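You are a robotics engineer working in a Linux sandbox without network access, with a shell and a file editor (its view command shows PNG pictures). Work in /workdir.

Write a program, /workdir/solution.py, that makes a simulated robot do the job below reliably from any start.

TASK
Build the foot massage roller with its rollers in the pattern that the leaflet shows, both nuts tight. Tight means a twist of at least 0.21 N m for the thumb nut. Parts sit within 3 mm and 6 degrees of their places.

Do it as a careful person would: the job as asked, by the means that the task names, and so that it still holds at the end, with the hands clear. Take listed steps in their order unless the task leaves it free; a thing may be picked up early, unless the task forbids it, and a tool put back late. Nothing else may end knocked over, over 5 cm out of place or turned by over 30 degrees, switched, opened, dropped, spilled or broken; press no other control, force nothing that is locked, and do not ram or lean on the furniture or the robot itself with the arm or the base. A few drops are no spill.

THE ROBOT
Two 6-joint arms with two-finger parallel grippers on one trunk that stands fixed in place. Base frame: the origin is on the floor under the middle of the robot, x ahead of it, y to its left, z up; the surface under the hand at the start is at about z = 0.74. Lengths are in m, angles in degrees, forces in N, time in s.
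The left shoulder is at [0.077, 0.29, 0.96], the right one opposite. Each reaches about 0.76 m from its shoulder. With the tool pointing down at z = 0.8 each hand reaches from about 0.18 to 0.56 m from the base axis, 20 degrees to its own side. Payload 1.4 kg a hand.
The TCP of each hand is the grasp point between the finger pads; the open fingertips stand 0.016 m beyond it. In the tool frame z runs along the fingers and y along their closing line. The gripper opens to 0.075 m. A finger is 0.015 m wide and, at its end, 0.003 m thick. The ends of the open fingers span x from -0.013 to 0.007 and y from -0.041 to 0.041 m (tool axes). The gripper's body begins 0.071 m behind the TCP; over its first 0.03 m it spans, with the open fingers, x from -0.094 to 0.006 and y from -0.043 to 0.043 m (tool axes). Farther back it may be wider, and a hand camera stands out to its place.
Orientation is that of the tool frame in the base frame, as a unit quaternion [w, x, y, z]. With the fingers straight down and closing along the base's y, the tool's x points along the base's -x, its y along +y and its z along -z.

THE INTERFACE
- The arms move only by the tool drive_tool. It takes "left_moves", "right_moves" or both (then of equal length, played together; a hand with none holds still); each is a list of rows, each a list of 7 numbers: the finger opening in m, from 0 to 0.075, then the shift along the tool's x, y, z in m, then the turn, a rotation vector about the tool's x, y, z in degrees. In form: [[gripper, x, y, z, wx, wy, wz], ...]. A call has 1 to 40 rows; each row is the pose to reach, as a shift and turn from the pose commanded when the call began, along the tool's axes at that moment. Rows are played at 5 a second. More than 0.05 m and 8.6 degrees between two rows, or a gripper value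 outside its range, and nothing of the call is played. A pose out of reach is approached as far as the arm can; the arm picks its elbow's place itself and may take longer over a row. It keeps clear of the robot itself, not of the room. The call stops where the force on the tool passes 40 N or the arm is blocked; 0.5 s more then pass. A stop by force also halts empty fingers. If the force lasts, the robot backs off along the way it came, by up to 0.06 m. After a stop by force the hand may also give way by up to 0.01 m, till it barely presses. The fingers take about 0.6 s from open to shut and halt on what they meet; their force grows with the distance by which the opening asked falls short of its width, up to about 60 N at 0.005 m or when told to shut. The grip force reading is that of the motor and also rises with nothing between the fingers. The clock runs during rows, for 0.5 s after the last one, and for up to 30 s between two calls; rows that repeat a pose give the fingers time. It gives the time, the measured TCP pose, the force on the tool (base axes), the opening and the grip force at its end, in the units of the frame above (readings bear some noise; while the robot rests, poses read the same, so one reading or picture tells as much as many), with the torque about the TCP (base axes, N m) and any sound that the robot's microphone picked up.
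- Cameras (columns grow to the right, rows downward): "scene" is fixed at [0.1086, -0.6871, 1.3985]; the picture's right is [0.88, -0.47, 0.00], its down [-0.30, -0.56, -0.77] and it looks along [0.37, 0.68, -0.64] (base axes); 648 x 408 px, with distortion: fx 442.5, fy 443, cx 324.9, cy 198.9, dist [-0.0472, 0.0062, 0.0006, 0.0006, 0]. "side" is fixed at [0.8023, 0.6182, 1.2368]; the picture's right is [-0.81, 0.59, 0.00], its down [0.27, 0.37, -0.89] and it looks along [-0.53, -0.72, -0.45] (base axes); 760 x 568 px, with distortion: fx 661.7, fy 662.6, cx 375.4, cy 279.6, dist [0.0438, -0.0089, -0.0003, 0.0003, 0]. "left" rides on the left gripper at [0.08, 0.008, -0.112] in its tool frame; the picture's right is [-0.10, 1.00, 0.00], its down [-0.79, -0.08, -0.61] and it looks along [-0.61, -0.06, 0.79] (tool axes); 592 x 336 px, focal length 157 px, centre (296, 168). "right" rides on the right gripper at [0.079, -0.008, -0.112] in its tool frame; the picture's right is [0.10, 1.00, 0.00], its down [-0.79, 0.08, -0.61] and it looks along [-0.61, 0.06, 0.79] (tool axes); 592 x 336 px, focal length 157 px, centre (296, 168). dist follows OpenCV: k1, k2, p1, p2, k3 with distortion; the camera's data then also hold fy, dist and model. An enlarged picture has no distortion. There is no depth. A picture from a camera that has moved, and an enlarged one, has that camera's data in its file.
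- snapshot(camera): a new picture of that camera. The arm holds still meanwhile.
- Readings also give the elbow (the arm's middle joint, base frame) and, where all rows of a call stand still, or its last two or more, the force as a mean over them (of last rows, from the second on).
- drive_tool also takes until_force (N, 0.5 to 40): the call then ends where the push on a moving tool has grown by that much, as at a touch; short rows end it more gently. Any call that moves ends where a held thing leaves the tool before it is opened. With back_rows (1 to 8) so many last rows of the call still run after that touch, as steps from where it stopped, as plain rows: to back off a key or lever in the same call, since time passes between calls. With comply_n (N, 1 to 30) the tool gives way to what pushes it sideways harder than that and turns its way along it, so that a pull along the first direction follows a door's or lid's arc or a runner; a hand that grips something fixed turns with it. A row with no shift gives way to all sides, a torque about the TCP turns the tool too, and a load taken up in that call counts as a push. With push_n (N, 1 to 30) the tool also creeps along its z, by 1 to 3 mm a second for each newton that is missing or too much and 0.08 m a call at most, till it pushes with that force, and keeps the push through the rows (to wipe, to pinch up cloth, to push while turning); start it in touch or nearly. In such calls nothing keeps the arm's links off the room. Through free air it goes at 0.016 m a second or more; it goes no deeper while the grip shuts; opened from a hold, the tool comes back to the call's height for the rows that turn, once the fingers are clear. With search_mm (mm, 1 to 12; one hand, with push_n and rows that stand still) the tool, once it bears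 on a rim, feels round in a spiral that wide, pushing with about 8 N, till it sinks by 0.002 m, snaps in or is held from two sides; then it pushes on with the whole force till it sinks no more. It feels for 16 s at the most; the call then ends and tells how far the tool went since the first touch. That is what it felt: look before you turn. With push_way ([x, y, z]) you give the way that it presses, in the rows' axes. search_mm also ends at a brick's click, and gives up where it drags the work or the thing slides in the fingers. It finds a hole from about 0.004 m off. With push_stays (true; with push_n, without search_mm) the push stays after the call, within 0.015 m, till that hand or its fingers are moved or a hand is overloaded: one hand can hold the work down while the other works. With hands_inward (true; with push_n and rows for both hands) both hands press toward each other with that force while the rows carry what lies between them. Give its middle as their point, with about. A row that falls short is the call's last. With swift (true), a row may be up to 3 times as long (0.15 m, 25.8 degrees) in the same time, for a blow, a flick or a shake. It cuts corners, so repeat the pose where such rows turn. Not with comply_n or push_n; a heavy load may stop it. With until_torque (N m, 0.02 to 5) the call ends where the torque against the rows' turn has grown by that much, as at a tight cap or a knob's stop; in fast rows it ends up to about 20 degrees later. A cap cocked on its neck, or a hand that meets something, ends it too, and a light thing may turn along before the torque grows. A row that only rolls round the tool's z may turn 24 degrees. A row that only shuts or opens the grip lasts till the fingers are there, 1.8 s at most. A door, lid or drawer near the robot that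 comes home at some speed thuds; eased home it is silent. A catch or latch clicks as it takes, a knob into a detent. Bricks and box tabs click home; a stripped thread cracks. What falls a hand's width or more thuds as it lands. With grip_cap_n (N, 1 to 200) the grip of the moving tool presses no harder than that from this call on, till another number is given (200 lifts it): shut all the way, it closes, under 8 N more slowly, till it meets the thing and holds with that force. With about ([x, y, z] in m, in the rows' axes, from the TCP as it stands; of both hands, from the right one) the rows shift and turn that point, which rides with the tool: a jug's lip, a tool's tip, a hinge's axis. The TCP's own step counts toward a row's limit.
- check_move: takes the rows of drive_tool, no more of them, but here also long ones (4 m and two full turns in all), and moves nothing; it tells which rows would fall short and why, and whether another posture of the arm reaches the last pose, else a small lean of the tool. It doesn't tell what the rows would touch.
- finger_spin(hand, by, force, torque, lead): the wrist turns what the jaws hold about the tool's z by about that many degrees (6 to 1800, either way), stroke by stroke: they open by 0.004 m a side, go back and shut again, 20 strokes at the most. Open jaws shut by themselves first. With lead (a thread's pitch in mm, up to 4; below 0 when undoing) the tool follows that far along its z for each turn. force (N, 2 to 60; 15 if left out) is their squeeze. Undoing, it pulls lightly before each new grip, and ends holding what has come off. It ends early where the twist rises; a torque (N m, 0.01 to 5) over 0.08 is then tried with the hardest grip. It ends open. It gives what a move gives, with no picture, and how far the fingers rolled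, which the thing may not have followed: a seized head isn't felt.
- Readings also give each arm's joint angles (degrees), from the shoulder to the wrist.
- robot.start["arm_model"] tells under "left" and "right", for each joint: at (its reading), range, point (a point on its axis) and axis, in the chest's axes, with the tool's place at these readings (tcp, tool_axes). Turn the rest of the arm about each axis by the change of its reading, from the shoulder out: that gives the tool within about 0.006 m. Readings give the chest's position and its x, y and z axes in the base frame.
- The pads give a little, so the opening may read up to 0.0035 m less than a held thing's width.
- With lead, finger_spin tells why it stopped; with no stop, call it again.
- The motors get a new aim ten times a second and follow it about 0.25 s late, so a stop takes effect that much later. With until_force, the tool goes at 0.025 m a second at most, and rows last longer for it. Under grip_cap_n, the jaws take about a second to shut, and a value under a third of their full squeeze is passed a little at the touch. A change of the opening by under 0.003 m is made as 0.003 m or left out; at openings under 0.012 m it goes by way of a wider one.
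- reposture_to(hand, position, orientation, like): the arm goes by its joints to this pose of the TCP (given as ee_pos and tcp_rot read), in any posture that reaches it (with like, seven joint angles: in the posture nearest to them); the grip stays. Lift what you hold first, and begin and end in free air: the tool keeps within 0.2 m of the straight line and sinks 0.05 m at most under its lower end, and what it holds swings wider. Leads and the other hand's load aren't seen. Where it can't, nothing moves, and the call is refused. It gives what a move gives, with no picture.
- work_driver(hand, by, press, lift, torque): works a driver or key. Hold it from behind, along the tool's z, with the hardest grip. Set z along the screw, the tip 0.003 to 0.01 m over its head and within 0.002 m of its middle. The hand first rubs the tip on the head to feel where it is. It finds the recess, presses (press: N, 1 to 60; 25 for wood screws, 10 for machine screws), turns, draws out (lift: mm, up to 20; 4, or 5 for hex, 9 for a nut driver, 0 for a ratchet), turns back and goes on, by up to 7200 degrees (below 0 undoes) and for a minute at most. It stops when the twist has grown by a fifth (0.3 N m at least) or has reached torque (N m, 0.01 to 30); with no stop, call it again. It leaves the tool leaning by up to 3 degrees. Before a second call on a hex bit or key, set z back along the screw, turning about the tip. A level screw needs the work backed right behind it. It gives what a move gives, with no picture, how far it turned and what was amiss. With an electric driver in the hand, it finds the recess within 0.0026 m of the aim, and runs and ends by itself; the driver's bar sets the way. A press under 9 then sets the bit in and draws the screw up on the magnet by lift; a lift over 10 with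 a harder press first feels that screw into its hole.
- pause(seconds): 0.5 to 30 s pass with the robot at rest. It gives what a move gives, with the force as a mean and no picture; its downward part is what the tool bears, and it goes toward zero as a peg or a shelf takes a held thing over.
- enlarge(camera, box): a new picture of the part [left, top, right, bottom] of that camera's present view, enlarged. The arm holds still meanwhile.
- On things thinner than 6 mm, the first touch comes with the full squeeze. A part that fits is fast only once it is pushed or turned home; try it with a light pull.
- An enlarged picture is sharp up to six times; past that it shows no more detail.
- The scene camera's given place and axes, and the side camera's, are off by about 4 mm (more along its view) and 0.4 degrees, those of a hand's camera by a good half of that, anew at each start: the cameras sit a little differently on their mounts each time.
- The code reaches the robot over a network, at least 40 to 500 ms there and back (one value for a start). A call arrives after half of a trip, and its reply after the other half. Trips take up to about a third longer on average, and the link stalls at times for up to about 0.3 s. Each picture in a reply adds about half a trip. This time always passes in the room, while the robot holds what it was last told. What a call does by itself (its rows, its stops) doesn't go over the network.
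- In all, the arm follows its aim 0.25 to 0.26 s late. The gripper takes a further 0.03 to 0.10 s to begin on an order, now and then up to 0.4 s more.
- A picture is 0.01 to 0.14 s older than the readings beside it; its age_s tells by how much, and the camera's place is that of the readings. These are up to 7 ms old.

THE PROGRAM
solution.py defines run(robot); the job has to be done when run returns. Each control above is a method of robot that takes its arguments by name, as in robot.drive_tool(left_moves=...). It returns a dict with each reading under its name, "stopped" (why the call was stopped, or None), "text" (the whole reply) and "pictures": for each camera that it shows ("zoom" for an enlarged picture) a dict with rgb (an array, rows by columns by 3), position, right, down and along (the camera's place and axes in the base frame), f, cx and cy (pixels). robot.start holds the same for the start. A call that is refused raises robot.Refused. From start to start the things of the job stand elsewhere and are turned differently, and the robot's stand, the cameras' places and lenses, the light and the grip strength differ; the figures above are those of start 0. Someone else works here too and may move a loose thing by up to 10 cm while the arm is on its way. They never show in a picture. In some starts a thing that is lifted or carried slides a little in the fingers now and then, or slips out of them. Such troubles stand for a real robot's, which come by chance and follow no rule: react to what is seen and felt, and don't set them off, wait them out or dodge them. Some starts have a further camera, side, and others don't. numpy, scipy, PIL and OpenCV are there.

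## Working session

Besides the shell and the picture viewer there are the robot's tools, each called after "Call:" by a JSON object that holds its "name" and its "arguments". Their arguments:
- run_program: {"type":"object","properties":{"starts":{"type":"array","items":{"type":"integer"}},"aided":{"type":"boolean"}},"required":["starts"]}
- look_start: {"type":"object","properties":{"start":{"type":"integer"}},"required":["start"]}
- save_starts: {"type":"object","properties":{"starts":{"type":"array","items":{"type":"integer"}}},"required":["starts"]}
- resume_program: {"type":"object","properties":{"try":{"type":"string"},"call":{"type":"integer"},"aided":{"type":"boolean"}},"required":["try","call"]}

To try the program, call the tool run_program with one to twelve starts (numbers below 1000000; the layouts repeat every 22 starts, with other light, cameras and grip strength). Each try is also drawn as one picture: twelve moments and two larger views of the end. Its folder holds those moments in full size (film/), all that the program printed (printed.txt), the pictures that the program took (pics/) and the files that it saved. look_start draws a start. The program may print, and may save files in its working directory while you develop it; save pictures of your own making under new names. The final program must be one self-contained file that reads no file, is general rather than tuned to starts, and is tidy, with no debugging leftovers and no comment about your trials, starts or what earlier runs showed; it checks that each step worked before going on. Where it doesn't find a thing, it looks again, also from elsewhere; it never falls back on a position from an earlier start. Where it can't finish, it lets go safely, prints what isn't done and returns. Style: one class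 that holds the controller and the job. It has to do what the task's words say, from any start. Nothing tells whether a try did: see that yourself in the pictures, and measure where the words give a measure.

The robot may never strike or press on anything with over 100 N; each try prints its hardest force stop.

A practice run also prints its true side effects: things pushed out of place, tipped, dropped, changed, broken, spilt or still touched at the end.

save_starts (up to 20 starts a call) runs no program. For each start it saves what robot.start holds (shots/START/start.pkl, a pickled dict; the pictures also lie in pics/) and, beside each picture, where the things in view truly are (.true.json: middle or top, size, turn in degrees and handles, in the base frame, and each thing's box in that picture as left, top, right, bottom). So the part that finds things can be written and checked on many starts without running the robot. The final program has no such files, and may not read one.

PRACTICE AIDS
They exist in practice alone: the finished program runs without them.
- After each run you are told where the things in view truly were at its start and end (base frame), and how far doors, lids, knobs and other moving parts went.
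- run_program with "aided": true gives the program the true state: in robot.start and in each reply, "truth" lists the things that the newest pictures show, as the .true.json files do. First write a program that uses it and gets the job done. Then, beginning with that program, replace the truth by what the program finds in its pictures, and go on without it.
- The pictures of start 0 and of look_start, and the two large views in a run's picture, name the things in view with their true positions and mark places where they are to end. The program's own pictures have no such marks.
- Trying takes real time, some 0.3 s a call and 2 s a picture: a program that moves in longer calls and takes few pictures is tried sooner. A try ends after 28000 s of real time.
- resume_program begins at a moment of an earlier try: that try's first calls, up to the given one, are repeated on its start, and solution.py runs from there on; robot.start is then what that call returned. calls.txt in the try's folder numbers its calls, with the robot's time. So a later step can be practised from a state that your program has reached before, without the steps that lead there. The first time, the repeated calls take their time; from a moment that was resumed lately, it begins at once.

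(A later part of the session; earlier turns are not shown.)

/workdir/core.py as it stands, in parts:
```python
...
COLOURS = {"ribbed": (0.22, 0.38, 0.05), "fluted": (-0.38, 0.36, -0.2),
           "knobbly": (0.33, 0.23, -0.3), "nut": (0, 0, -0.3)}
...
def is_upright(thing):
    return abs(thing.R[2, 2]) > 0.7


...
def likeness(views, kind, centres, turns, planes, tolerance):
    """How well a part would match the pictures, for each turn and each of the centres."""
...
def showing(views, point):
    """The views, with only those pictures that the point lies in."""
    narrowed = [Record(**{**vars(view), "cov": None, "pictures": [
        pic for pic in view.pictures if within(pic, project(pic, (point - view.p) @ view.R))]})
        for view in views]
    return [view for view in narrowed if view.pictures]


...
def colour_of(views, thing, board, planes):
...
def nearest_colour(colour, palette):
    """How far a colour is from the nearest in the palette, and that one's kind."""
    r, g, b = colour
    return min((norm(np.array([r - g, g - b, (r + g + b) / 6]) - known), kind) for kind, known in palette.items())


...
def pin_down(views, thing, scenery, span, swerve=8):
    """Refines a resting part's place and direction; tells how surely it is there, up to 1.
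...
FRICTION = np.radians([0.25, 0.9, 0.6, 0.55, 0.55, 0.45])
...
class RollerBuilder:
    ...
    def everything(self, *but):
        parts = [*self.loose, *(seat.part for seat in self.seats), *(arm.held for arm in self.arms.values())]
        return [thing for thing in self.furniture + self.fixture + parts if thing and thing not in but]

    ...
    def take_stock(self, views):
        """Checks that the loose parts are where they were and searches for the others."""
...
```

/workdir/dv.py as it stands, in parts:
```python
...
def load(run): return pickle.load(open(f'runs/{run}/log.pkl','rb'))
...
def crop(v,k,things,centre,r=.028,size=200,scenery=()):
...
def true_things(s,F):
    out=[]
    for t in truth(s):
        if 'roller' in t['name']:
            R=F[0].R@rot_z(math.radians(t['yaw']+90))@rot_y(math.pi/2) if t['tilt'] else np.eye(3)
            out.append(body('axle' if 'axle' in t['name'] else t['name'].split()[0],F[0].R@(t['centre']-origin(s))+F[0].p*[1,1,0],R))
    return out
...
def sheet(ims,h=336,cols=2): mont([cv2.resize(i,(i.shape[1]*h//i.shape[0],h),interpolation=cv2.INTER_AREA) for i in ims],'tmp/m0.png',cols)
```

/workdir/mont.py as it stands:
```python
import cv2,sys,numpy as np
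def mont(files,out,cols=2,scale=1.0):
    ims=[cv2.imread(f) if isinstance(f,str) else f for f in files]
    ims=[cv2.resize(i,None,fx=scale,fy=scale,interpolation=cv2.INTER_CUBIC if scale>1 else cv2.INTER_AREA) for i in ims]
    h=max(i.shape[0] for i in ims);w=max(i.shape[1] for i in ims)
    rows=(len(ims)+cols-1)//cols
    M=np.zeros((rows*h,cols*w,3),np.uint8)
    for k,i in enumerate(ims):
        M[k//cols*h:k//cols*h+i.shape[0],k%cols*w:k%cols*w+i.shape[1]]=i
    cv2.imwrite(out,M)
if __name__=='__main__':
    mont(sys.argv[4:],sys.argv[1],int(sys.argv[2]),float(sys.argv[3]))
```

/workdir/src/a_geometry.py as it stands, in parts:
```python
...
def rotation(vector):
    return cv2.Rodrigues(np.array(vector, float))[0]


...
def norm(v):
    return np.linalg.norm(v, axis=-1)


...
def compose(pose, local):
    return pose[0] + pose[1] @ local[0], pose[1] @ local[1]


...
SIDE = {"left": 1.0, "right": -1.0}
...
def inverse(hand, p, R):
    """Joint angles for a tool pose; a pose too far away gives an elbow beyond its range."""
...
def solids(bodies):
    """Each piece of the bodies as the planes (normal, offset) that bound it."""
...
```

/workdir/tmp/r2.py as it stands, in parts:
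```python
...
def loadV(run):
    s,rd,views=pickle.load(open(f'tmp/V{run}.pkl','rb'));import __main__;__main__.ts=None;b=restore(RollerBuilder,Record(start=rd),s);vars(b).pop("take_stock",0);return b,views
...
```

```bash
cd /workdir && cat > tmp/o3.py <<'E'
from dv import *
import re,glob,os
def pose(r,h):
    w,*xyz=r[h+'_tcp_rot'];return np.array(r[h+'_ee_pos']),Rotation.from_quat([*xyz,w]).as_matrix()
MM=np.array([1e3]*3+[57.3]*3)
np.set_printoptions(precision=1,suppress=True,linewidth=200)
for f in sorted(glob.glob('tmp/D032*.pkl')):
    if f[-6:-4] in('46','50'): continue
    a,b,c,d,L=pickle.load(open(f,'rb'));S=dict(left_ee_pos=a,left_tcp_rot=b,right_ee_pos=c,right_tcp_rot=d)
    for h in SIDE:
        M=[(i,k,r) for i,k,r in L if h+'_moves' in k]
        C=pose(S,h);J=[];D=[]
        for j,(i,k,r) in enumerate(M):
            row=np.array(k[h+'_moves'][-1]);C=compose(C,(row[1:4],rotation(np.radians(row[4:]))));P=pose(r,h)
            if r['stopped']: C=P
            elif 'out of reach' in r['text']: C=(C[0],P[1])
            elif norm(row[1:4])>.07:
                J.append((inverse(h,*C)-inverse(h,*P))/FRICTION);D.append(norm(C[0]-P[0])*1e3)
        J=np.abs(J);print(f[-6:-4],h[0],len(J),np.median(J,0),np.percentile(J,95,axis=0),J.max(0),np.percentile(D,[50,95,100]))
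E
./py tmp/o3.py
```

```text
53 l 46 [0.9 0.8 0.8 1.  0.7 1. ] [2.3 1.7 2.8 2.7 1.6 2. ] [4.4 2.3 4.1 3.3 2.1 4.8] [ 5.  12.5 16.9]
53 r 51 [0.9 0.8 1.  0.9 0.9 0.8] [2.7 1.4 2.6 2.4 1.6 2.6] [3.6 1.7 4.1 3.9 2.1 3.4] [ 6.2 12.9 15. ]
54 l 43 [0.7 0.8 0.9 0.9 0.9 0.8] [1.4 1.2 1.7 1.7 1.4 1.8] [1.8 1.6 2.3 3.  1.5 3.2] [ 5.5 11.9 16. ]
54 r 35 [0.6 0.9 0.7 0.9 1.1 0.7] [1.4 1.4 2.2 2.1 1.4 1.6] [2.3 1.5 2.4 2.5 1.6 1.8] [ 5.  10.5 12.9]
56 l 26 [1.1 0.8 1.1 0.9 0.9 0.7] [2.5 1.6 2.8 2.4 1.6 1.6] [2.8 1.8 2.9 3.9 1.7 1.6] [ 6.5 16.7 17.8]
56 r 50 [0.6 0.9 0.8 0.9 0.7 0.7] [2.3 1.5 2.4 2.5 1.3 2.1] [2.7 2.7 5.6 3.8 1.5 2.7] [ 5.7 14.1 14.8]
57 l 38 [0.8 0.8 0.6 0.9 0.9 0.9] [1.5 1.4 2.1 2.2 1.4 1.5] [1.8 1.5 3.1 2.8 1.4 1.6] [ 5.3 10.4 14.2]
57 r 35 [0.8 0.7 0.9 0.8 1.  0.9] [1.9 1.5 2.4 2.1 1.7 2. ] [2.6 1.7 2.8 2.7 1.8 2.3] [ 5.8 12.4 14.1]
59 l 96 [0.8 0.9 0.9 1.1 0.9 1. ] [1.8 1.3 1.9 2.1 1.5 1.6] [2.  1.5 2.4 2.8 1.6 2.1] [ 4.2 10.6 15. ]
59 r 95 [0.7 0.7 0.8 0.8 0.7 1. ] [2.3 1.2 1.8 1.6 1.3 2.5] [2.7 1.5 2.4 2.1 1.5 3.1] [4.  6.9 8.8]
60 l 55 [1.2 0.9 0.9 0.9 0.9 0.6] [2.2 1.6 2.9 2.4 1.5 1.8] [2.8 2.2 4.6 3.4 1.9 2. ] [ 5.1 12.  17.2]
60 r 46 [0.7 1.  1.  0.8 1.  1. ] [2.2 1.8 2.5 2.3 1.9 2. ] [2.9 2.2 3.5 3.5 2.1 2.3] [ 6.  14.9 16.5]
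61 l 38 [0.8 0.9 1.  1.1 0.8 0.9] [2.1 1.6 2.3 2.7 1.6 1.7] [2.8 1.8 2.4 4.1 1.7 1.8] [ 6.5 14.9 17.3]
61 r 39 [0.7 0.6 0.8 1.1 0.7 0.7] [2.7 1.1 2.  2.  1.5 1.8] [2.9 1.3 3.7 2.3 1.5 3. ] [ 4.9  9.5 13.1]
63 l 38 [0.9 0.7 0.8 0.9 1.  0.6] [1.7 1.  1.7 1.7 1.5 1.6] [1.8 1.1 2.  2.4 1.6 2.7] [ 4.9 10.4 10.6]
63 r 43 [0.6 0.8 1.  0.7 0.8 0.8] [1.5 1.4 3.  1.9 1.5 1.5] [1.7 2.2 3.2 2.7 1.9 3.8] [ 4.2 15.2 16.2]
64 l 64 [0.6 0.9 0.9 0.8 0.8 1. ] [1.3 1.3 2.2 1.9 1.3 1.5] [1.7 2.  3.8 2.6 1.7 1.7] [ 4.2 10.1 19.9]
64 r 80 [0.9 0.8 1.  0.9 0.9 1. ] [2.1 1.3 2.  1.6 1.5 1.6] [2.5 1.4 2.5 1.8 1.7 1.7] [ 4.6 10.4 12. ]
65 l 52 [0.7 0.7 0.8 1.2 0.7 0.7] [1.8 1.5 2.  2.2 1.4 1.8] [3.6 1.7 2.6 2.8 1.9 2.3] [ 4.6 11.8 16.6]
65 r 49 [0.8 0.7 0.6 0.7 0.7 0.9] [2.  1.5 2.6 2.2 1.3 1.6] [3.2 1.8 4.1 2.6 1.5 1.9] [ 3.7  9.6 12.7]
```

```bash
cd /workdir && cat > tmp/o3.py <<'E'
from dv import *
import re,glob,os
def pose(r,h):
    w,*xyz=r[h+'_tcp_rot'];return np.array(r[h+'_ee_pos']),Rotation.from_quat([*xyz,w]).as_matrix()
MM=np.array([1e3]*3+[57.3]*3)
np.set_printoptions(precision=1,suppress=True,linewidth=200)
for f in sorted(glob.glob('tmp/D032*.pkl')):
    a,b,c,d,L=pickle.load(open(f,'rb'));S=dict(left_ee_pos=a,left_tcp_rot=b,right_ee_pos=c,right_tcp_rot=d)
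    for h in SIDE:
        M=[(i,k,r) for i,k,r in L if h+'_moves' in k]
        C=pose(S,h);J=[];D=[];I=[]
        for j,(i,k,r) in enumerate(M):
            row=np.array(k[h+'_moves'][-1]);C=compose(C,(row[1:4],rotation(np.radians(row[4:]))));P=pose(r,h)
            if r['stopped'] or 'out of reach' in r['text'] or len(k)>1: break
            elif norm(row[1:4])>.07:
                J.append((inverse(h,*C)-inverse(h,*P))/FRICTION);D.append(norm(C[0]-P[0])*1e3);I.append((i,round(row[0]*1e3),(P[0]-C[0])*1e3))
        J=np.abs(J);print(f[-6:-4],h[0],len(J),np.percentile(J,90,axis=0),J.max(0),np.percentile(D,[50,95,100]),*I[np.argmax(D)])
E
./py tmp/o3.py
```

```text
46 l 64 [1.7 1.2 1.9 1.8 1.3 1.3] [2.  1.5 2.5 2.7 1.6 1.8] [ 3.8  8.5 10.4] 457 36 [ -1.2   1.8 -10.1]
46 r 40 [2.2 1.3 1.7 2.1 1.3 1.6] [3.4 1.8 2.5 2.8 1.8 2. ] [ 5.5 11.  17.8] 688 0 [ -5.8  -5.7 -15.8]
50 l 46 [1.7 1.7 1.7 1.8 1.2 1.1] [2.  2.1 3.2 2.9 1.4 1.5] [ 5.3 17.  22.6] 658 0 [ -5.6   2.7 -21.7]
50 r 69 [ 3.   4.4 11.5  7.   2.3  3.4] [ 8.2  6.1 17.4 11.7  3.8  7.5] [ 6.9 13.  16. ] 1563 36 [ 10.1   6.  -10.8]
53 l 45 [1.7 1.4 2.4 2.1 1.2 1.5] [3.2 2.3 4.1 2.9 1.8 2.2] [ 5.  12.5 16.9] 412 0 [ -3.6   1.6 -16.5]
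53 r 47 [1.7 1.4 2.1 1.9 1.4 1.8] [3.3 1.7 4.1 3.9 1.8 2.6] [ 6.2 13.1 15. ] 658 0 [ -6.6  -3.6 -13. ]
54 l 42 [1.3 1.1 1.5 1.4 1.3 1.5] [1.8 1.6 2.3 2.1 1.5 2.4] [ 5.5 11.9 16. ] 731 0 [ -3.4   3.4 -15.2]
54 r 34 [1.3 1.4 2.  1.9 1.4 1.5] [2.3 1.5 2.4 2.5 1.6 1.8] [ 5.1 10.5 12.9] 359 36 [ -0.4  -1.6 -12.8]
56 l 26 [1.7 1.5 2.2 2.2 1.5 1.5] [2.8 1.8 2.9 3.9 1.7 1.6] [ 6.5 16.7 17.8] 736 38 [ 2.3 -2.9 17.4]
56 r 47 [1.8 1.4 2.2 1.9 1.2 2. ] [2.7 2.7 5.6 3.8 1.5 2.7] [ 5.8 14.2 14.8] 469 38 [ 3.2  4.7 13.6]
57 l 37 [1.4 1.4 2.  1.7 1.3 1.4] [1.8 1.5 3.1 2.8 1.4 1.6] [ 5.3 10.5 14.2] 416 0 [ -3.    2.2 -13.7]
57 r 34 [1.8 1.4 2.  1.8 1.6 1.9] [2.6 1.6 2.8 2.7 1.8 2.3] [ 5.5 12.5 14.1] 184 0 [ -2.6  -0.2 -13.9]
59 l 96 [1.6 1.2 1.6 1.9 1.3 1.5] [2.  1.5 2.4 2.8 1.6 2.1] [ 4.2 10.6 15. ] 425 36 [ -0.2   1.1 -15. ]
59 r 95 [2.1 1.  1.5 1.4 1.2 2.3] [2.7 1.5 2.4 2.1 1.5 3.1] [4.  6.9 8.8] 503 36 [-0.9 -0.9 -8.7]
60 l 37 [1.8 1.5 2.1 1.8 1.5 1.3] [2.8 1.7 3.8 3.  1.9 1.9] [ 5.9 12.8 17.2] 427 0 [ -5.6   0.9 -16.2]
60 r 45 [1.8 1.7 2.4 1.9 1.7 1.6] [2.9 2.2 3.5 3.5 2.1 2.3] [ 6.2 14.9 16.5] 602 36 [ -1.3   0.8 -16.4]
61 l 37 [1.8 1.5 1.9 2.6 1.3 1.6] [2.6 1.8 2.4 4.1 1.7 1.8] [ 6.6 14.9 17.3] 563 0 [ -4.9   4.8 -15.9]
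61 r 36 [2.3 1.1 1.5 1.6 1.2 1.5] [2.9 1.3 2.4 2.3 1.5 3. ] [ 4.9  9.3 10.1] 239 36 [ -0.5   0.4 -10.1]
63 l 37 [1.6 1.  1.6 1.5 1.4 1.4] [1.8 1.1 2.  2.4 1.6 2. ] [ 5.  10.4 10.6] 237 36 [ -1.2   1.  -10.5]
63 r 39 [1.2 1.2 2.1 1.8 1.3 1.1] [1.7 1.5 3.  2.1 1.9 1.5] [ 4.2 15.3 16.2] 271 36 [ -2.6  -1.5 -16. ]
64 l 64 [1.1 1.2 1.9 1.6 1.2 1.5] [1.7 2.  3.8 2.6 1.7 1.7] [ 4.2 10.1 19.9] 838 0 [ -3.5   7.3 -18.2]
64 r 77 [1.8 1.2 1.9 1.5 1.3 1.6] [2.5 1.4 2.3 1.8 1.7 1.7] [ 4.5 10.1 12. ] 646 38 [ 0.1  1.5 11.9]
65 l 51 [1.5 1.4 1.7 2.1 1.3 1.5] [3.6 1.7 2.6 2.8 1.9 2.1] [ 4.7 11.8 16.6] 773 0 [ -0.7   3.4 -16.2]
65 r 48 [1.8 1.1 2.1 1.9 1.3 1.4] [2.6 1.8 4.1 2.6 1.5 1.9] [ 3.6  9.7 12.7] 350 36 [ -0.3  -0.3 -12.6]
```

```bash
cd /workdir && cat > tmp/o4.py <<'E'
from dv import *
def pose(r,h):
    w,*xyz=r[h+'_tcp_rot'];return np.array(r[h+'_ee_pos']),Rotation.from_quat([*xyz,w]).as_matrix()
np.set_printoptions(precision=1,suppress=True,linewidth=200)
a,b,c,d,L=pickle.load(open('tmp/D%s.pkl'%sys.argv[1],'rb'));S=dict(left_ee_pos=a,left_tcp_rot=b,right_ee_pos=c,right_tcp_rot=d);h=sys.argv[2];a,z=map(int,sys.argv[3:5])
C=P=pose(S,h)
for i,k,r in L:
    if h+'_moves' not in k: continue
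    row=np.array(k[h+'_moves'][-1]);C=compose(C,(row[1:4],rotation(np.radians(row[4:]))));Q=P;P=pose(r,h)
    if a<=i<=z: print(i,len(k[h+'_moves']),round(row[0]*1e3),'mv',np.degrees(inverse(h,*P)-inverse(h,*Q))[:4],'lag',np.degrees(inverse(h,*C)-inverse(h,*P))[:4],(P[0]-C[0])*1e3,r[h+'_wrist_force'],round(P[0][2]*1e3))
    if r['stopped']: C=P
    elif 'out of reach' in r['text']: C=(C[0],P[1])
E
./py tmp/o4.py 032_start56 left 690 770;  ./py tmp/o4.py 032_start50 left 640 700
```

```text
694 4 0 mv [ 0.  -0.2  3.1 -3.2] lag [-0.1  1.2 -0.1 -0.1] [ 1.1  0.2 10.6] [0.1, -0.1, 1.7] 893
695 4 0 mv [ 0.1  0.1  2.4 -2.4] lag [-0.2  1.2 -0.  -0.5] [ 1.3  1.5 11.2] [4.2, -2.8, 1.4] 881
696 2 0 mv [-0.   0.   0.1 -0. ] lag [-0.1  1.3 -1.6  0.8] [0.3 2.6 4. ] [-2.5, 1.2, 0.2] 881
697 2 0 mv [-0.   0.4 -1.   0.7] lag [ 0.1  1.  -0.8  0.2] [-1.9 -0.5  5.2] [-3.7, 3.3, -1.2] 882
698 2 36 mv [ 0.  0. -0.  0.] lag [ 0.   1.  -0.8  0.2] [-1.7 -0.3  5.2] [-3.8, 3.4, -0.9] 882
699 3 36 mv [ 0.1  0.6 -8.7  8.3] lag [-0.1 -1.   0.3 -0.2] [ 0.1  0.7 -8.8] [-0.5, 0.9, -0.7] 914
704 13 38 mv [ 18.  -36.6  91.2 -67.2] lag [ 0.4  0.5  0.8 -0.6] [ 2.9 -5.   6. ] [-0.7, 0.0, 2.3] 824
707 4 38 mv [ 0.2  4.   2.1 -4.9] lag [ 0.5  0.8 -0.1  0. ] [ 0.1 -4.5  4.8] [-0.9, -1.9, 1.2] 799
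708 5 38 mv [ 0.2  8.2  0.1 -7.8] lag [ 0.4  0.7  0.1 -1. ] [-0.9 -0.9  2.4] [-2.4, 0.5, 3.5] 765
709 2 38 mv [ 0.3 -0.4  0.1 -0.5] lag [ 0.2 -0.9 -0.1 -0.5] [-5.4  1.3 -8. ] [0.0, -1.0, -3.8] 768
710 2 0 mv [-0.  -0.2 -0.  -0.1] lag [ 0.2 -0.7 -0.1 -0.4] [-4.1  0.7 -6. ] [0.6, -0.4, 0.0] 770
711 7 0 mv [ -0.1 -11.4  -1.5  12.2] lag [ 0.1 -1.  -0.7  0.8] [-4.2  0.9 -8.2] [2.0, -1.6, -3.5] 821
712 14 0 mv [-20.2  30.  -76.7  48.9] lag [-0.2  1.6 -1.8  0. ] [-1.5  6.2  4. ] [-4.1, 3.1, -1.8] 920
717 4 0 mv [-0.9  1.9  0.9 -3.6] lag [-0.2  1.  -0.1 -0.5] [-0.1  1.2  8.6] [2.7, -2.8, 0.1] 903
718 2 0 mv [ 0.1  0.4 -0.9  0. ] lag [ 0.3  0.7 -0.2 -0.5] [-2.8 -0.4  3.9] [1.4, -0.5, 0.6] 905
719 2 0 mv [ 0.1 -0.   0.4  0. ] lag [ 0.  -1.3  0.5  0.1] [ 1.5 -0.3 -9.9] [0.5, -1.0, -0.3] 902
724 2 0 mv [ 0.1  0.1 -0.2  1. ] lag [ 0.4  0.8 -1.1  0.2] [-3.4  0.1  1.1] [-2.9, 1.7, -1.4] 900
725 2 0 mv [-0.1 -0.  -0.5 -0.1] lag [ 0.3  0.4 -0.8 -0.5] [-4.1  1.9 -3.4] [-3.1, 2.3, -0.5] 904
726 4 0 mv [-0.   0.5  1.8 -2.6] lag [ 0.1  0.9  0.3 -0.5] [ 0.7 -0.9 10.6] [-0.6, 0.1, 0.6] 893
727 4 0 mv [-0.   0.5  2.  -2.8] lag [ 0.1  1.1  0.  -0.4] [-0.4 -0.9 10.8] [0.8, -0.4, 1.6] 882
728 2 0 mv [ 0.  -0.2  0.9 -0.3] lag [ 0.5 -1.4  0.1 -0.3] [ -4.2  -1.3 -14.7] [3.6, -2.6, -1.2] 879
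729 2 0 mv [ 0.1 -0.6  0.2 -0.1] lag [ 0.4 -0.9 -0.6  0.6] [ -4.6  -2.3 -12.2] [2.4, -1.7, -1.6] 884
730 2 36 mv [ 0. -0. -0.  0.] lag [ 0.4 -0.9 -0.6  0.6] [ -4.6  -2.3 -12.1] [3.7, -3.1, -0.7] 884
731 3 36 mv [-0.1 -1.4 -4.9  6.1] lag [ 0.2 -1.3 -0.4  0.3] [ -2.7  -1.2 -15. ] [0.4, -0.4, -2.3] 916
736 14 38 mv [30.5  9.8 -2.9  1.7] lag [ 0.   1.5  0.8 -1.3] [ 2.3 -2.9 17.4] [-0.4, 0.0, 2.7] 827
739 5 38 mv [-0.   2.8  2.2 -3.2] lag [-0.   1.3  0.1 -0.6] [ 1.7 -2.1 12.1] [1.0, -0.9, 1.3] 791
740 5 38 mv [-0.1  4.4  0.5 -4.2] lag [ 0.2  0.7  0.8 -1.3] [ 1.5 -3.   9.2] [-2.5, 1.1, 1.9] 752
741 2 0 mv [ 0.  -0.   0.2 -0.3] lag [ 0.1  0.8  0.6 -1. ] [ 1.8 -2.9  9.2] [-0.9, 0.2, 0.8] 752
742 7 0 mv [-0.1 -4.7 -2.6  7.4] lag [ 0.1 -1.3 -0.4  0.2] [ -4.7   0.1 -15.5] [4.1, -1.1, -2.3] 801
743 11 0 mv [-22.4 -45.7  76.2 -25.3] lag [-0.4 -0.6 -0.2  0.1] [-1.9  2.5 -4.7] [2.2, -1.0, -0.8] 810
745 5 0 mv [  0.2   7.7   2.4 -10.6] lag [-0.1  0.3  0.   0.4] [ 3.  -0.7  2.6] [-0.3, 0.7, 1.6] 771
746 2 0 mv [ 0.   1.9  0.1 -2.1] lag [ 0.   0.4  0.5 -0.3] [ 3.2 -2.1  3.5] [-1.9, 0.4, 3.1] 763
747 2 36 mv [-0.1 -0.   0.1 -0.3] lag [0.1 0.4 0.4 0. ] [ 3.1 -2.7  3.6] [0.4, -0.9, 1.9] 763
748 4 36 mv [ -0.  -10.9  -2.4  12.7] lag [ 0.1 -0.6 -0.7  0.5] [-4.2  1.8 -6.5] [0.5, -1.3, -2.8] 817
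749 11 38 mv [ 10.7  33.3 -59.6  70.5] lag [ 0.5  0.7 -0.  -0. ] [ 0.  -2.8  4.1] [0.4, -0.8, -0.1] 831
752 4 38 mv [ 0.1  2.   1.7 -2.6] lag [ 0.6  1.2 -0.1 -0.2] [ 0.5 -2.8  7.2] [0.1, -1.0, 1.9] 811
753 5 38 mv [ 0.2  3.5  1.7 -5.3] lag [ 0.4  1.5 -0.  -0.3] [ 1.8 -4.3  9.2] [0.4, -0.3, 0.5] 777
754 2 38 mv [-0.2  0.4 -0.2  0.4] lag [ 0.3  1.2 -0.8  0.4] [ 0.  -1.3  4.6] [-1.8, 0.7, -0.1] 776
755 2 38 mv [ 0.2  0.4 -0.2 -0.4] lag [ 0.4  0.9 -0.3 -0.3] [-1.6 -3.   5.1] [-3.2, 0.8, 1.3] 774
756 2 38 mv [-0.1 -0.1  0.1  0.7] lag [ 0.2 -1.1  0.3  0.1] [-2.1 -0.9 -6.1] [0.5, -0.4, -2.2] 776
757 2 38 mv [ 0.1 -0.3  0.2 -0.6] lag [ 0.4 -0.9  0.1 -0.4] [-4.5 -1.5 -4.1] [2.0, -1.4, -1.7] 776
758 2 0 mv [ 0.  -0.2  0.4 -0.4] lag [ 0.4 -0.6 -0.3  0. ] [-4.4 -1.4 -4.3] [4.4, -1.1, -0.1] 776
759 7 0 mv [-0.1 -5.1 -2.8  7.7] lag [ 0.2 -0.9 -1.   0.7] [-5.   0.6 -9.3] [-0.4, 0.2, -3.0] 825
760 21 0 mv [-32.1   2.    8.1 -98.3] lag [ 0.   0.4  0.4 -0.4] [ 0.1 -2.4  6. ] [0.3, 0.2, 1.5] 911
765 3 0 mv [-0.1  1.7  0.2 -0.7] lag [ 0.1  0.6  0.6 -0.4] [ 1.1 -1.9  9.6] [-1.3, 2.0, -0.2] 894
770 4 0 mv [ 0.1  1.3  0.1 -1.3] lag [ 0.   0.9  0.7 -1.1] [ 1.3 -2.1 11.5] [-1.2, -0.6, 1.6] 884
640 2 0 mv [-0.  -0.4 -0.3 -0.1] lag [-0.4 -0.8 -0.7 -0.9] [ -2.5   5.4 -15.2] [1.0, -0.1, -1.3] 926
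641 4 0 mv [-0.   2.9  1.  -3.8] lag [-0.1  0.5  0.2 -0.2] [ 0.8 -0.8  4.3] [-0.2, 0.2, 2.0] 909
642 3 0 mv [ 0.   2.   0.5 -2.6] lag [-0.1  0.6  0.2 -0.2] [ 0.9 -0.9  4.9] [0.1, 0.7, 1.4] 898
643 2 0 mv [-0.1 -0.2  0.1 -0.5] lag [-0.4 -0.9  0.6 -0.8] [ 1.7  1.1 -7.2] [2.7, -2.2, -2.8] 900
644 2 0 mv [-0.   0.1  0.5 -0.4] lag [-0.2  0.1  0.2 -0.4] [ 0.8 -0.3  0.8] [-1.1, 2.4, 2.4] 898
645 2 36 mv [ 0.  -0.1 -0.1  0.2] lag [-0.2  0.2  0.3 -0.6] [ 1.  -0.2  1. ] [-0.2, 0.8, 1.4] 898
646 3 36 mv [ 0.1 -6.3 -2.5  8.1] lag [-0.2 -0.9 -0.8  1. ] [-1.2  1.6 -9.6] [0.8, 0.4, -2.4] 938
651 21 49 mv [ 18.9  41.8 -77.4  93.2] lag [ 0.4  0.5  0.5 -0.4] [ 0.2 -3.9  7. ] [2.2, -0.7, 0.7] 834
654 4 49 mv [ 1.6  2.4  1.2 -2.3] lag [ 0.3  0.7  0.1 -0.6] [-0.4 -0.7  6.6] [-3.9, 0.7, 0.9] 809
655 5 49 mv [ 0.1  2.1  3.3 -6.3] lag [-0.   0.9  0.3 -0.2] [ 3.1 -2.3 10.5] [0.5, 0.3, 1.7] 778
656 2 49 mv [-0.   0.1  0.1  0.5] lag [-0.1  0.8  0.3  0.4] [ 4.9 -2.9  9.7] [-2.5, 1.3, 0.9] 776
657 2 0 mv [-0.  -0.1  0.2 -0.2] lag [-0.1  0.9  0.1  0.5] [ 4.9 -2.7  9.5] [-5.2, 1.9, 1.4] 775
658 7 0 mv [ 0.1 -2.1 -5.6  8.7] lag [-0.1 -1.9 -0.9  0.5] [ -5.6   2.7 -21.7] [1.0, 0.8, -2.6] 817
659 9 0 mv [ -3.8 -20.1  12.8   4.9] lag [ 0.2 -1.2  0.4 -0.5] [-1.9 -1.7 -8.3] [4.2, -1.7, -0.6] 922
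664 2 0 mv [-0.4 -2.   2.9 -1.9] lag [-0.3 -1.4 -0.6 -0.2] [ -2.8   2.4 -14.4] [3.9, -1.5, -0.1] 925
665 2 0 mv [ 0.2 -0.1 -1.5  1.1] lag [ 0.  -1.3 -0.2 -0.3] [ -1.6   1.9 -12.6] [2.8, -1.3, -1.6] 933
666 2 0 mv [-0.1  0.1  0.7 -0.9] lag [-0.3 -0.4  0.  -0.5] [ 0.1  4.2 -3.8] [2.9, -0.7, 0.5] 929
671 2 0 mv [-0.3  0.4 -0.3  0.7] lag [-0.3  0.6 -0.6  0.1] [-0.5  2.6  2. ] [-2.2, 0.9, -1.6] 926
672 2 0 mv [-0.   0.   0.1 -0.4] lag [-0.3 -1.7  0.1 -0.4] [  0.4   4.5 -14.4] [3.1, -0.8, -1.6] 926
673 2 0 mv [ 0.  -0.6  0.4  0.2] lag [-0.1 -1.3 -0.3  0.2] [  0.2   3.5 -12.5] [4.6, -1.8, -0.3] 928
674 2 0 mv [-0.   0.2  0.1  0.1] lag [-0.2  0.8 -1.   0.1] [-1.1  4.9  1.2] [-4.3, 1.6, -1.1] 926
675 2 0 mv [ 0.   0.6 -0.8 -0.3] lag [-0.2  0.2 -0.3 -0.3] [-0.7  3.1 -0.1] [0.2, -0.4, 0.3] 926
676 2 0 mv [-0.  -0.5  0.7  0.6] lag [-0.2 -1.5 -0.2 -0.2] [ -1.1   2.7 -13.6] [8.7, -3.0, 1.5] 926
677 2 0 mv [ 0.1  0.1  0.  -0.2] lag [-0.2 -0.3 -1.  -0.6] [-4.8  4.4 -8.2] [-1.3, 0.6, -2.3] 925
678 2 0 mv [-0.1 -0.2  0.  -0.2] lag [-0.3 -0.5 -1.2  0.1] [ -2.6   4.5 -10.5] [-0.7, 1.1, -3.1] 927
683 2 0 mv [-0.2  0.5 -1.3  1. ] lag [-0.4  0.6 -1.   0.3] [-1.4  3.1  0.2] [-3.6, 1.4, -1.3] 928
684 2 0 mv [-0. -0. -0.  0.] lag [-0.2  0.3 -0.6  0.4] [ 0.7  3.7 -1. ] [-2.6, 0.3, -0.4] 929
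685 2 0 mv [ 0.1  0.  -0.   0.1] lag [-0.2  0.2 -0.3  0.4] [1.5 1.6 0.5] [-0.2, 0.6, -2.0] 928
686 2 0 mv [-0.1 -0.1  0.2  0.1] lag [-0.3  0.3 -0.6  0.3] [ 0.   2.1 -0.4] [-0.1, 0.4, -0.7] 928
687 2 0 mv [ 0.1  0.2 -0.3 -0.1] lag [-0.2 -0.1 -0.2 -0.3] [-0.2  3.4 -2. ] [1.7, -0.3, -0.1] 929
688 2 0 mv [-0.1 -0.   0.   0. ] lag [-0.2  0.  -0.2  0.3] [ 1.2  1.3 -0.4] [-1.0, 0.7, -1.1] 928
689 2 0 mv [ 0.2 -0.2  0.5  0.1] lag [-0.1  0.2 -0.6  0.2] [-0.2  2.9 -2.2] [-0.1, 0.4, -1.0] 927
690 2 0 mv [-0.2  0.2 -0.4 -0.1] lag [-0.3  0.5 -0.9 -0.3] [-1.7  5.7 -1.3] [-7.6, 2.7, -2.7] 928
695 2 0 mv [-0.1  0.1  0.4 -0. ] lag [-0.3 -1.7  0.2 -0.6] [  0.1   5.1 -13.8] [5.2, -1.6, -0.3] 925
696 4 0 mv [ 0.  -0.   2.3 -2.3] lag [-0.1 -0.4  0.6 -1.1] [-1.6  2.3 -1.4] [-2.1, 0.8, 1.4] 915
697 6 0 mv [ 0.  -0.7  2.4 -2.5] lag [-0.1  1.5  1.8 -2.5] [ 0.1  1.4 20. ] [3.0, -1.0, 10.6] 911
698 5 0 mv [-0.  -0.3  0.6 -0.5] lag [-0.1  1.8  1.3 -2. ] [-0.1  1.2 20.1] [2.1, 0.4, 10.2] 911
```

```bash
cd /workdir && cat tmp/ed.py tmp/r1.py tmp/r2.py tmp/r3.py; sed -n 1,200p dv.py; ls tmp/V*
```

```text
import sys
def sub(f,a,b):
    s=open('/workdir/src/'+f).read()
    assert s.count(a)==1,(f,s.count(a),a[:60])
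    open('/workdir/src/'+f,'w').write(s.replace(a,b))
def between(f,a,z,b):
    s=open('/workdir/src/'+f).read();i=s.index(a);j=s.index(z,i) if z else len(s)
    open('/workdir/src/'+f,'w').write(s[:i]+b+s[j:])
from dv import *
import resource
exec(open('harness.py').read())
run=sys.argv[1];R=Replay(run);b=RollerBuilder(R)
def ts(views):
    print('rss',resource.getrusage(0).ru_maxrss//1024,time.process_time())
    for v in views:
        for p in v.pictures: p.fields.clear()
    pickle.dump((dumps(b),{k:v for k,v in b.reading.items() if k!='pictures'},views),open(f'tmp/V{run}.pkl','wb'))
    if len(sys.argv)>2: import cProfile;cProfile.runctx("print(RollerBuilder.take_stock(b,views))",globals(),locals(),sort="tottime");print('rss',resource.getrusage(0).ru_maxrss//1024,time.process_time())
    raise End()
b.take_stock=ts
try: b.prepare()
except End: pass
from dv import *
exec(open('harness.py').read())
ts=None
def loadV(run):
    s,rd,views=pickle.load(open(f'tmp/V{run}.pkl','rb'));import __main__;__main__.ts=None;b=restore(RollerBuilder,Record(start=rd),s);vars(b).pop("take_stock",0);return b,views
if __name__=='__main__':
  for run in sys.argv[1:]:
    b,views=loadV(run);out=[]
    for t in b.loose:
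        p=t.p.copy();s=pin_down(views,t,b.everything(t),.001);out.append(f'{s:.2f} {t.support:.2f} {(t.p-p)[:2]*1e3}')
    print(run,*out,sep=' | ')
  ims=[crop(v,k,[t],t.p,.075,170,b.everything(t)) for v in views for k in range(len(v.pictures))]
  sheet([i for i in ims if i is not None],170,6)
from dv import *
import core
class B(RollerBuilder):
    def matched(b,v,R,c):
        r=super().matched(v,R,c);b.S.append(r.support);return r
    def register(b,v):
        b.S=[];p=v.p;v=super().register(v)
        out.append(f"{v.camera[:2] if v.camera in b.stands else ''}"+'/'.join(f'{100*s:.0f}' for s in b.S[::2])+(f'[{norm(v.p-p)*1e3:.0f}]' if norm(v.p-p)>.004 else ''));return v
for d in sorted(sum([glob.glob(f'runs/{r}*') for r in sys.argv[1:]],[])):
    run=d[5:];R=Replay(run);b=B(R);out=[]
    try: b.find_fixture();b.sweep()
    except End: pass
    except Setback as e: out.append(e)
    print(run,*out)
from core import *
import pickle,json,time,sys
from mont import mont
np.set_printoptions(precision=2,suppress=True,linewidth=200)
def load(run): return pickle.load(open(f'runs/{run}/log.pkl','rb'))
def data(p):
    p=dict(p);p['rgb']=cv2.imdecode(p['png'],1)[...,::-1];return p
def mkview(d,cov=None):
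    p,R=stated_pose(d);return Record(p=p,R=R,cov=cov,pictures=[picture(d)],blockers=np.zeros((0,18,4)))
def draw(view,things,scenery=(),k=0,s=1):
    pic=view.pictures[k];im=cv2.resize(pic.rgb[...,::-1],None,fx=s,fy=s,interpolation=cv2.INTER_CUBIC)
    if not things: return im
    P,T=visible_outline(view,things,scenery);l=(P-view.p)@view.R;u=project(pic,l);t=image_direction(l,T@view.R)
    for a,b,ok in zip((u+.5)*s-.5,t,within(pic,u)):
        if ok: cv2.line(im,tuple(((a-b*1.5)*16).astype(int)),tuple(((a+b*1.5)*16).astype(int)),(255,0,255),1,cv2.LINE_AA,4)
    return im
def truth(s):
    return json.load(open(f'shots/{s%22}/pics/000_scene.true.json'))['things']
def truth(s):
    import glob
    T={}
    for f in sorted(glob.glob(f'shots/{s%22}/pics/*.true.json')):
        for t in json.load(open(f))['things']: T[(t['name'],tuple(t['centre']))]=t
    return list(T.values())
def origin(s):
    ax=[t['centre'] for t in truth(s) if 'axle' in t['name']]
    return np.array([ax[0][0]-.08,max(a[1] for a in ax)+.15,0])
def fixture(o):
    return [body('frame',o+BASE_TOP*Z),body('board',o+BOARD_Z*Z),body('rack',o+[.08,-.222,BOARD_Z+.015])]
import glob
class End(BaseException): pass
class Replay:
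    class Refused(Exception): pass
    def __init__(s,run,stop=None):
        s.files=sorted(glob.glob(f'runs/{run}/log0*.pkl')+glob.glob(f'runs/{run}/log[1-9]*.pkl'));s.i=0;s.ch=None;s.stop=stop;s.start=s.unpack(s.get(0)[2])
    def get(s,i):
        if i//40>=len(s.files): raise End()
        if s.ch!=i//40: s.ch=i//40;s.buf=pickle.load(open(s.files[s.ch],'rb'))
        if i%40>=len(s.buf): raise End()
        return s.buf[i%40]
    def all(s):
        for i in range(10**6):
            try: yield (i,*s.get(i))
            except End: return
    def unpack(s,r):
        if 'refused' in r: raise s.Refused(r['refused'])
        return {**r,'pictures':{c:{**p,'rgb':cv2.imdecode(p['rgb'],1)} for c,p in r['pictures'].items()}}
    def __getattr__(s,name):
        def f(**k):
            s.i+=1
            if s.stop and s.i>=s.stop: raise End()
            n,kk,r=s.get(s.i)
            if n!=name or kk.get('camera')!=k.get('camera'): print('DIVERGED',s.i,n,name);raise End()
            return s.unpack(r)
        return f
def crop(v,k,things,centre,r=.028,size=200,scenery=()):
    pic=v.pictures[k];l=(centre-v.p)@v.R;u=project(pic,l)
    if not within(pic,u,5): return None
    s=size/2/(r*pic.f/l[2]);M=np.array([[s,0,size/2-s*u[0]],[0,s,size/2-s*u[1]]])
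    im=cv2.warpAffine(pic.rgb[...,::-1],M,(size,size),flags=cv2.INTER_CUBIC)
    if things:
        P,T=visible_outline(v,things,scenery)
        for a in project(pic,(P-v.p)@v.R)*s+M[:,2]:
            if abs(a).max()<1e4: cv2.circle(im,tuple((a*16).astype(int)),16,(255,0,255),-1,cv2.LINE_AA,4)
    return im
def true_things(s,F):
    out=[]
    for t in truth(s):
        if 'roller' in t['name']:
            R=F[0].R@rot_z(math.radians(t['yaw']+90))@rot_y(math.pi/2) if t['tilt'] else np.eye(3)
            out.append(body('axle' if 'axle' in t['name'] else t['name'].split()[0],F[0].R@(t['centre']-origin(s))+F[0].p*[1,1,0],R))
    return out
def plot(series,w=420,h=200,ylim=None,xlim=None,label=''):
    im=np.full((h,w,3),255,np.uint8);S=[np.array(s,float) if np.ndim(s)==2 else np.c_[np.arange(len(s)),s] for s in series];A=np.concatenate(S)
    lo=np.nanmin(A,0);hi=np.nanmax(A,0)
    if ylim: lo[1],hi[1]=ylim
    if xlim: lo[0],hi[0]=xlim
    f=lambda P:np.c_[(P[:,0]-lo[0])/(hi[0]-lo[0]+1e-9)*(w-10)+5,h-5-(P[:,1]-lo[1])/(hi[1]-lo[1]+1e-9)*(h-10)].astype(np.int32)
    cv2.polylines(im,[f(np.array([[lo[0],0],[hi[0],0]]))],0,(200,200,200))
    for s,c in zip(S,itertools.cycle([(200,0,0),(0,0,220),(0,150,0),(0,0,0),(200,0,200),(0,150,200)])): cv2.polylines(im,[f(s)],0,c,1,cv2.LINE_AA)
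    cv2.putText(im,f'{label} y {lo[1]:.2f}..{hi[1]:.2f} x {lo[0]:.1f}..{hi[0]:.1f}',(4,12),0,.4,(0,0,0));cv2.rectangle(im,(0,0),(w-1,h-1),(0,0,0));return im
def jlog(run,h):
    R=Replay(run)
    def rp(r):
        w,*xyz=r[h+'_tcp_rot'];return np.array(r[h+'_ee_pos']),Rotation.from_quat([*xyz,w]).as_matrix()
    cmd=rp(R.start);O=[]
    for i,n,k,r in R.all():
        if n=='drive_tool' and h+'_moves' in k:
            m=k[h+'_moves'][-1];cmd=compose(cmd,(np.array(m[1:4]),rotation(np.radians(m[4:]))))
            O.append((i,np.degrees(inverse(h,*cmd)),np.degrees(inverse(h,*rp(r))),r[h+'_joint angles']))
    return [np.array(c) for c in zip(*O)]
def play(run,x,g):
    for f in ('harness.py','spy.py',x): exec(open(f).read(),g)
    R=Replay(run);R.truth=[];type(R).n=property(lambda s:s.i)
    st=[l for l in open(f'runs/{run}/solution.py') if l.startswith("STATE = b")]
    if st: exec(st[0],g)
    try: g['main'](R)
    except (End,Setback) as e: print('end',e)
def sheet(ims,h=336,cols=2): mont([cv2.resize(i,(i.shape[1]*h//i.shape[0],h),interpolation=cv2.INTER_AREA) for i in ims],'tmp/m0.png',cols)
tmp/V0.pkl
tmp/V029_start23.pkl
tmp/V029_start26.pkl
tmp/V029_start28.pkl
tmp/V029_start30.pkl
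tmp/V029_start32.pkl
tmp/V029_start33.pkl
tmp/V029_start37.pkl
tmp/V029_start40.pkl
tmp/V029_start41.pkl
tmp/V12.pkl
tmp/V14.pkl
tmp/V17.pkl
tmp/V18.pkl
tmp/V2.pkl
tmp/V21.pkl
tmp/V9.pkl
```

```bash
cd /workdir && (for s in 46 50 53 54 56 57; do ./py tmp/r1.py 032_start$s; done > /dev/null 2>&1 &  for s in 59 60 61 63 64 65; do ./py tmp/r1.py 032_start$s; done >/dev/null 2>&1; wait); ls tmp/V032*; cat > tmp/r4.py <<'E'
from tmp.r2 import *
run=sys.argv[1];b,views=loadV(run);s=int(run.split('start')[1])
T=[t for t in true_things(s,b.fixture) if t.kind=='ribbed' and not is_upright(t)]
t=min(T,key=lambda t:norm(t.p[:2]-np.array(eval(sys.argv[2]))))
print(t.p,t.R[:,2],b.frame.p)
ims=[crop(v,k,[],t.p,.05,200) for v in views for k in range(len(v.pictures))]
sheet([i for i in ims if i is not None],200,5)
pl=solids(b.everything())
for v in showing(views,t.p): print(v.camera,v.trusted,likeness([v],'ribbed',t.p[None],[t.R],pl,.004).item(),end=' | ')
print(likeness(views,'ribbed',t.p[None],[t.R],pl,.004),nearest_colour(colour_of(views,t,b.board,pl),COLOURS),pin_down(views,t,b.everything(),.007),t.support,t.p)
E
./py tmp/r4.py 032_start59 0.552,0.111
```

```text
tmp/V032_start46.pkl
tmp/V032_start50.pkl
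tmp/V032_start53.pkl
tmp/V032_start54.pkl
tmp/V032_start56.pkl
tmp/V032_start57.pkl
tmp/V032_start59.pkl
tmp/V032_start60.pkl
tmp/V032_start64.pkl
tmp/V032_start65.pkl
[0.55 0.12 0.75] [-0.98  0.2   0.  ] [ 0.4  -0.11  0.77]
left True 0.3148826746349251 | left True 0.337335780663583 | left True 0.26665774225289113 | right True 0.16620456571790473 | scene True 0.21106695391625072 | side True 0.20335642584244268 | [[0.3]] (np.float64(0.04391394662618811), 'ribbed') 0.5857198733359305 0.7225433526011561 [0.55 0.12 0.75]
```

View /workdir/tmp/m0.png

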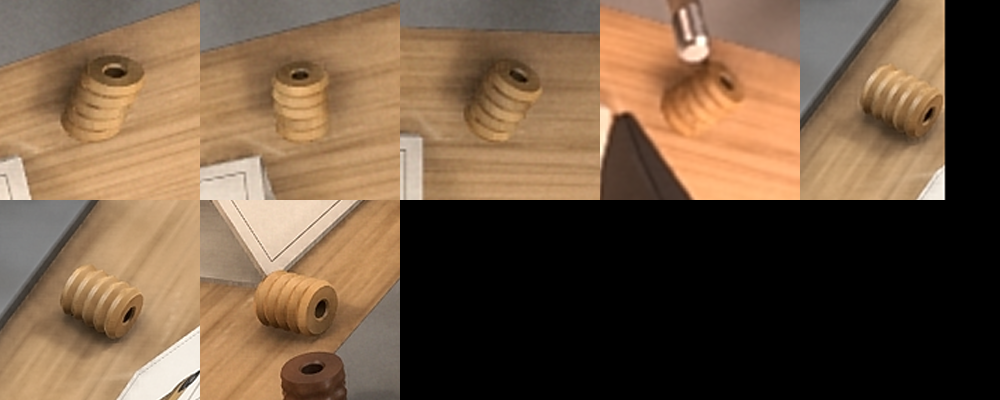

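```bash
cd /workdir && cat > tmp/r5.py <<'E'
from tmp.r2 import *
import core
run=sys.argv[1];b,views=loadV(run)
pd=core.pin_down;cand=core.candidates
def c2(views,kind,turns,places,board,scenery,step):
    t0=time.process_time()
    for k,t in enumerate(cand(views,kind,turns,places,board,scenery,step)):
        if not k: print('\n',kind,len(turns),'t',round(time.process_time()-t0,1))
        print('\n',(t.p[:2]*1e3).astype(int),round(likeness(views,kind,t.p[None],[t.R],solids(scenery),step).item(),2),len(showing(views,t.p)),end=' ');yield t
def p2(v,t,*a):
    s=pd(v,t,*a);print(t.kind,round(s,2),end=' ');return s
core.pin_down=p2;core.candidates=c2
print(b.take_stock(views))
E
./py tmp/r5.py 032_start59 | awk '/ribbed 6/{p=1} p' | head -30;./py tmp/r5.py 032_start64 | awk '/ribbed 6/{p=1} p' | head -30; ./py tmp/r4.py 032_start64 0.264,0.155
```

```text
 ribbed 6 t 13.0

 [213  97] 0.37 7 fluted 0.7 
 [ 161 -542] 0.34 1 
 [ 229 -303] 0.34 7 
 [137 337] 0.27 1 
 [ 161 -207] 0.32 6 
 [ 645 -402] 0.32 2 ribbed 0.24 
 [ 542 -563] 0.31 4 ribbed 0.4 
 [ 545 -519] 0.3 5 ribbed 0.39 
 [ 566 -591] 0.3 3 ribbed 0.4 
 [ 545 -479] 0.27 5 ribbed 0.21 
 [157 361] 0.3 1 
 [ 161 -230] 0.28 6 
 [ 193 -554] 0.27 4 ribbed 0.3 
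 [ 549 -542] 0.28 4 ribbed 0.35 
 [253   1] 0.27 8 
 [ 193 -534] 0.25 4 ribbed 0.25 
 nut 6 t 4.6

 [ 229 -303] 0.56 7 nut 0.63 
 [ 169 -554] 0.46 1 nut 0.51 
 [145 345] 0.4 1 nut 0.48 
 [ 169 -224] 0.37 6 nut 0.28 
 [241 -68] 0.37 9 nut 0.36 
 [ 169 -345] 0.36 5 nut 0.28 
 [ 169 -417] 0.37 3 nut 0.28 
 [ 169 -375] 0.34 5 nut 0.27 
 [ 169 -441] 0.36 3 nut 0.3 
 [ 169 -249] 0.35 6 nut 0.3 
 ribbed 6 t 11.1

 [461 244] 0.35 7 knobbly 0.75 
 [ 301 -184] 0.33 8 
 [ 301 -204] 0.32 8 
 [213 332] 0.32 2 
 [ 578 -320] 0.32 9 ribbed 0.27 
 [ 301 -156] 0.32 9 
 [ 645 -464] 0.31 5 ribbed 0.35 
 [ 301 -104] 0.3 9 
 [ 301 -124] 0.3 10 
 [301 -79] 0.3 9 
 [ 545 -364] 0.27 8 ribbed 0.34 
 [ 545 -392] 0.26 7 ribbed 0.29 
 [ 618 -524] 0.28 6 ribbed 0.29 
 [ 610 -464] 0.27 6 ribbed 0.29 
 [301 -55] 0.29 8 
 [ 205 -480] 0.28 3 ribbed 0.22 False
[0.26 0.16 0.75] [1.  0.1 0. ] [ 0.45 -0.12  0.77]
left True 0.2775733089603709 | left True 0.18752620742868317 | right True 0.03343075747905776 | scene True 0.24576202824594764 | side True 0.2048893183270747 | [[0.23]] (np.float64(0.06675130706162424), 'ribbed') 0.48996895687483966 0.6413793103448275 [0.26 0.16 0.75]
```

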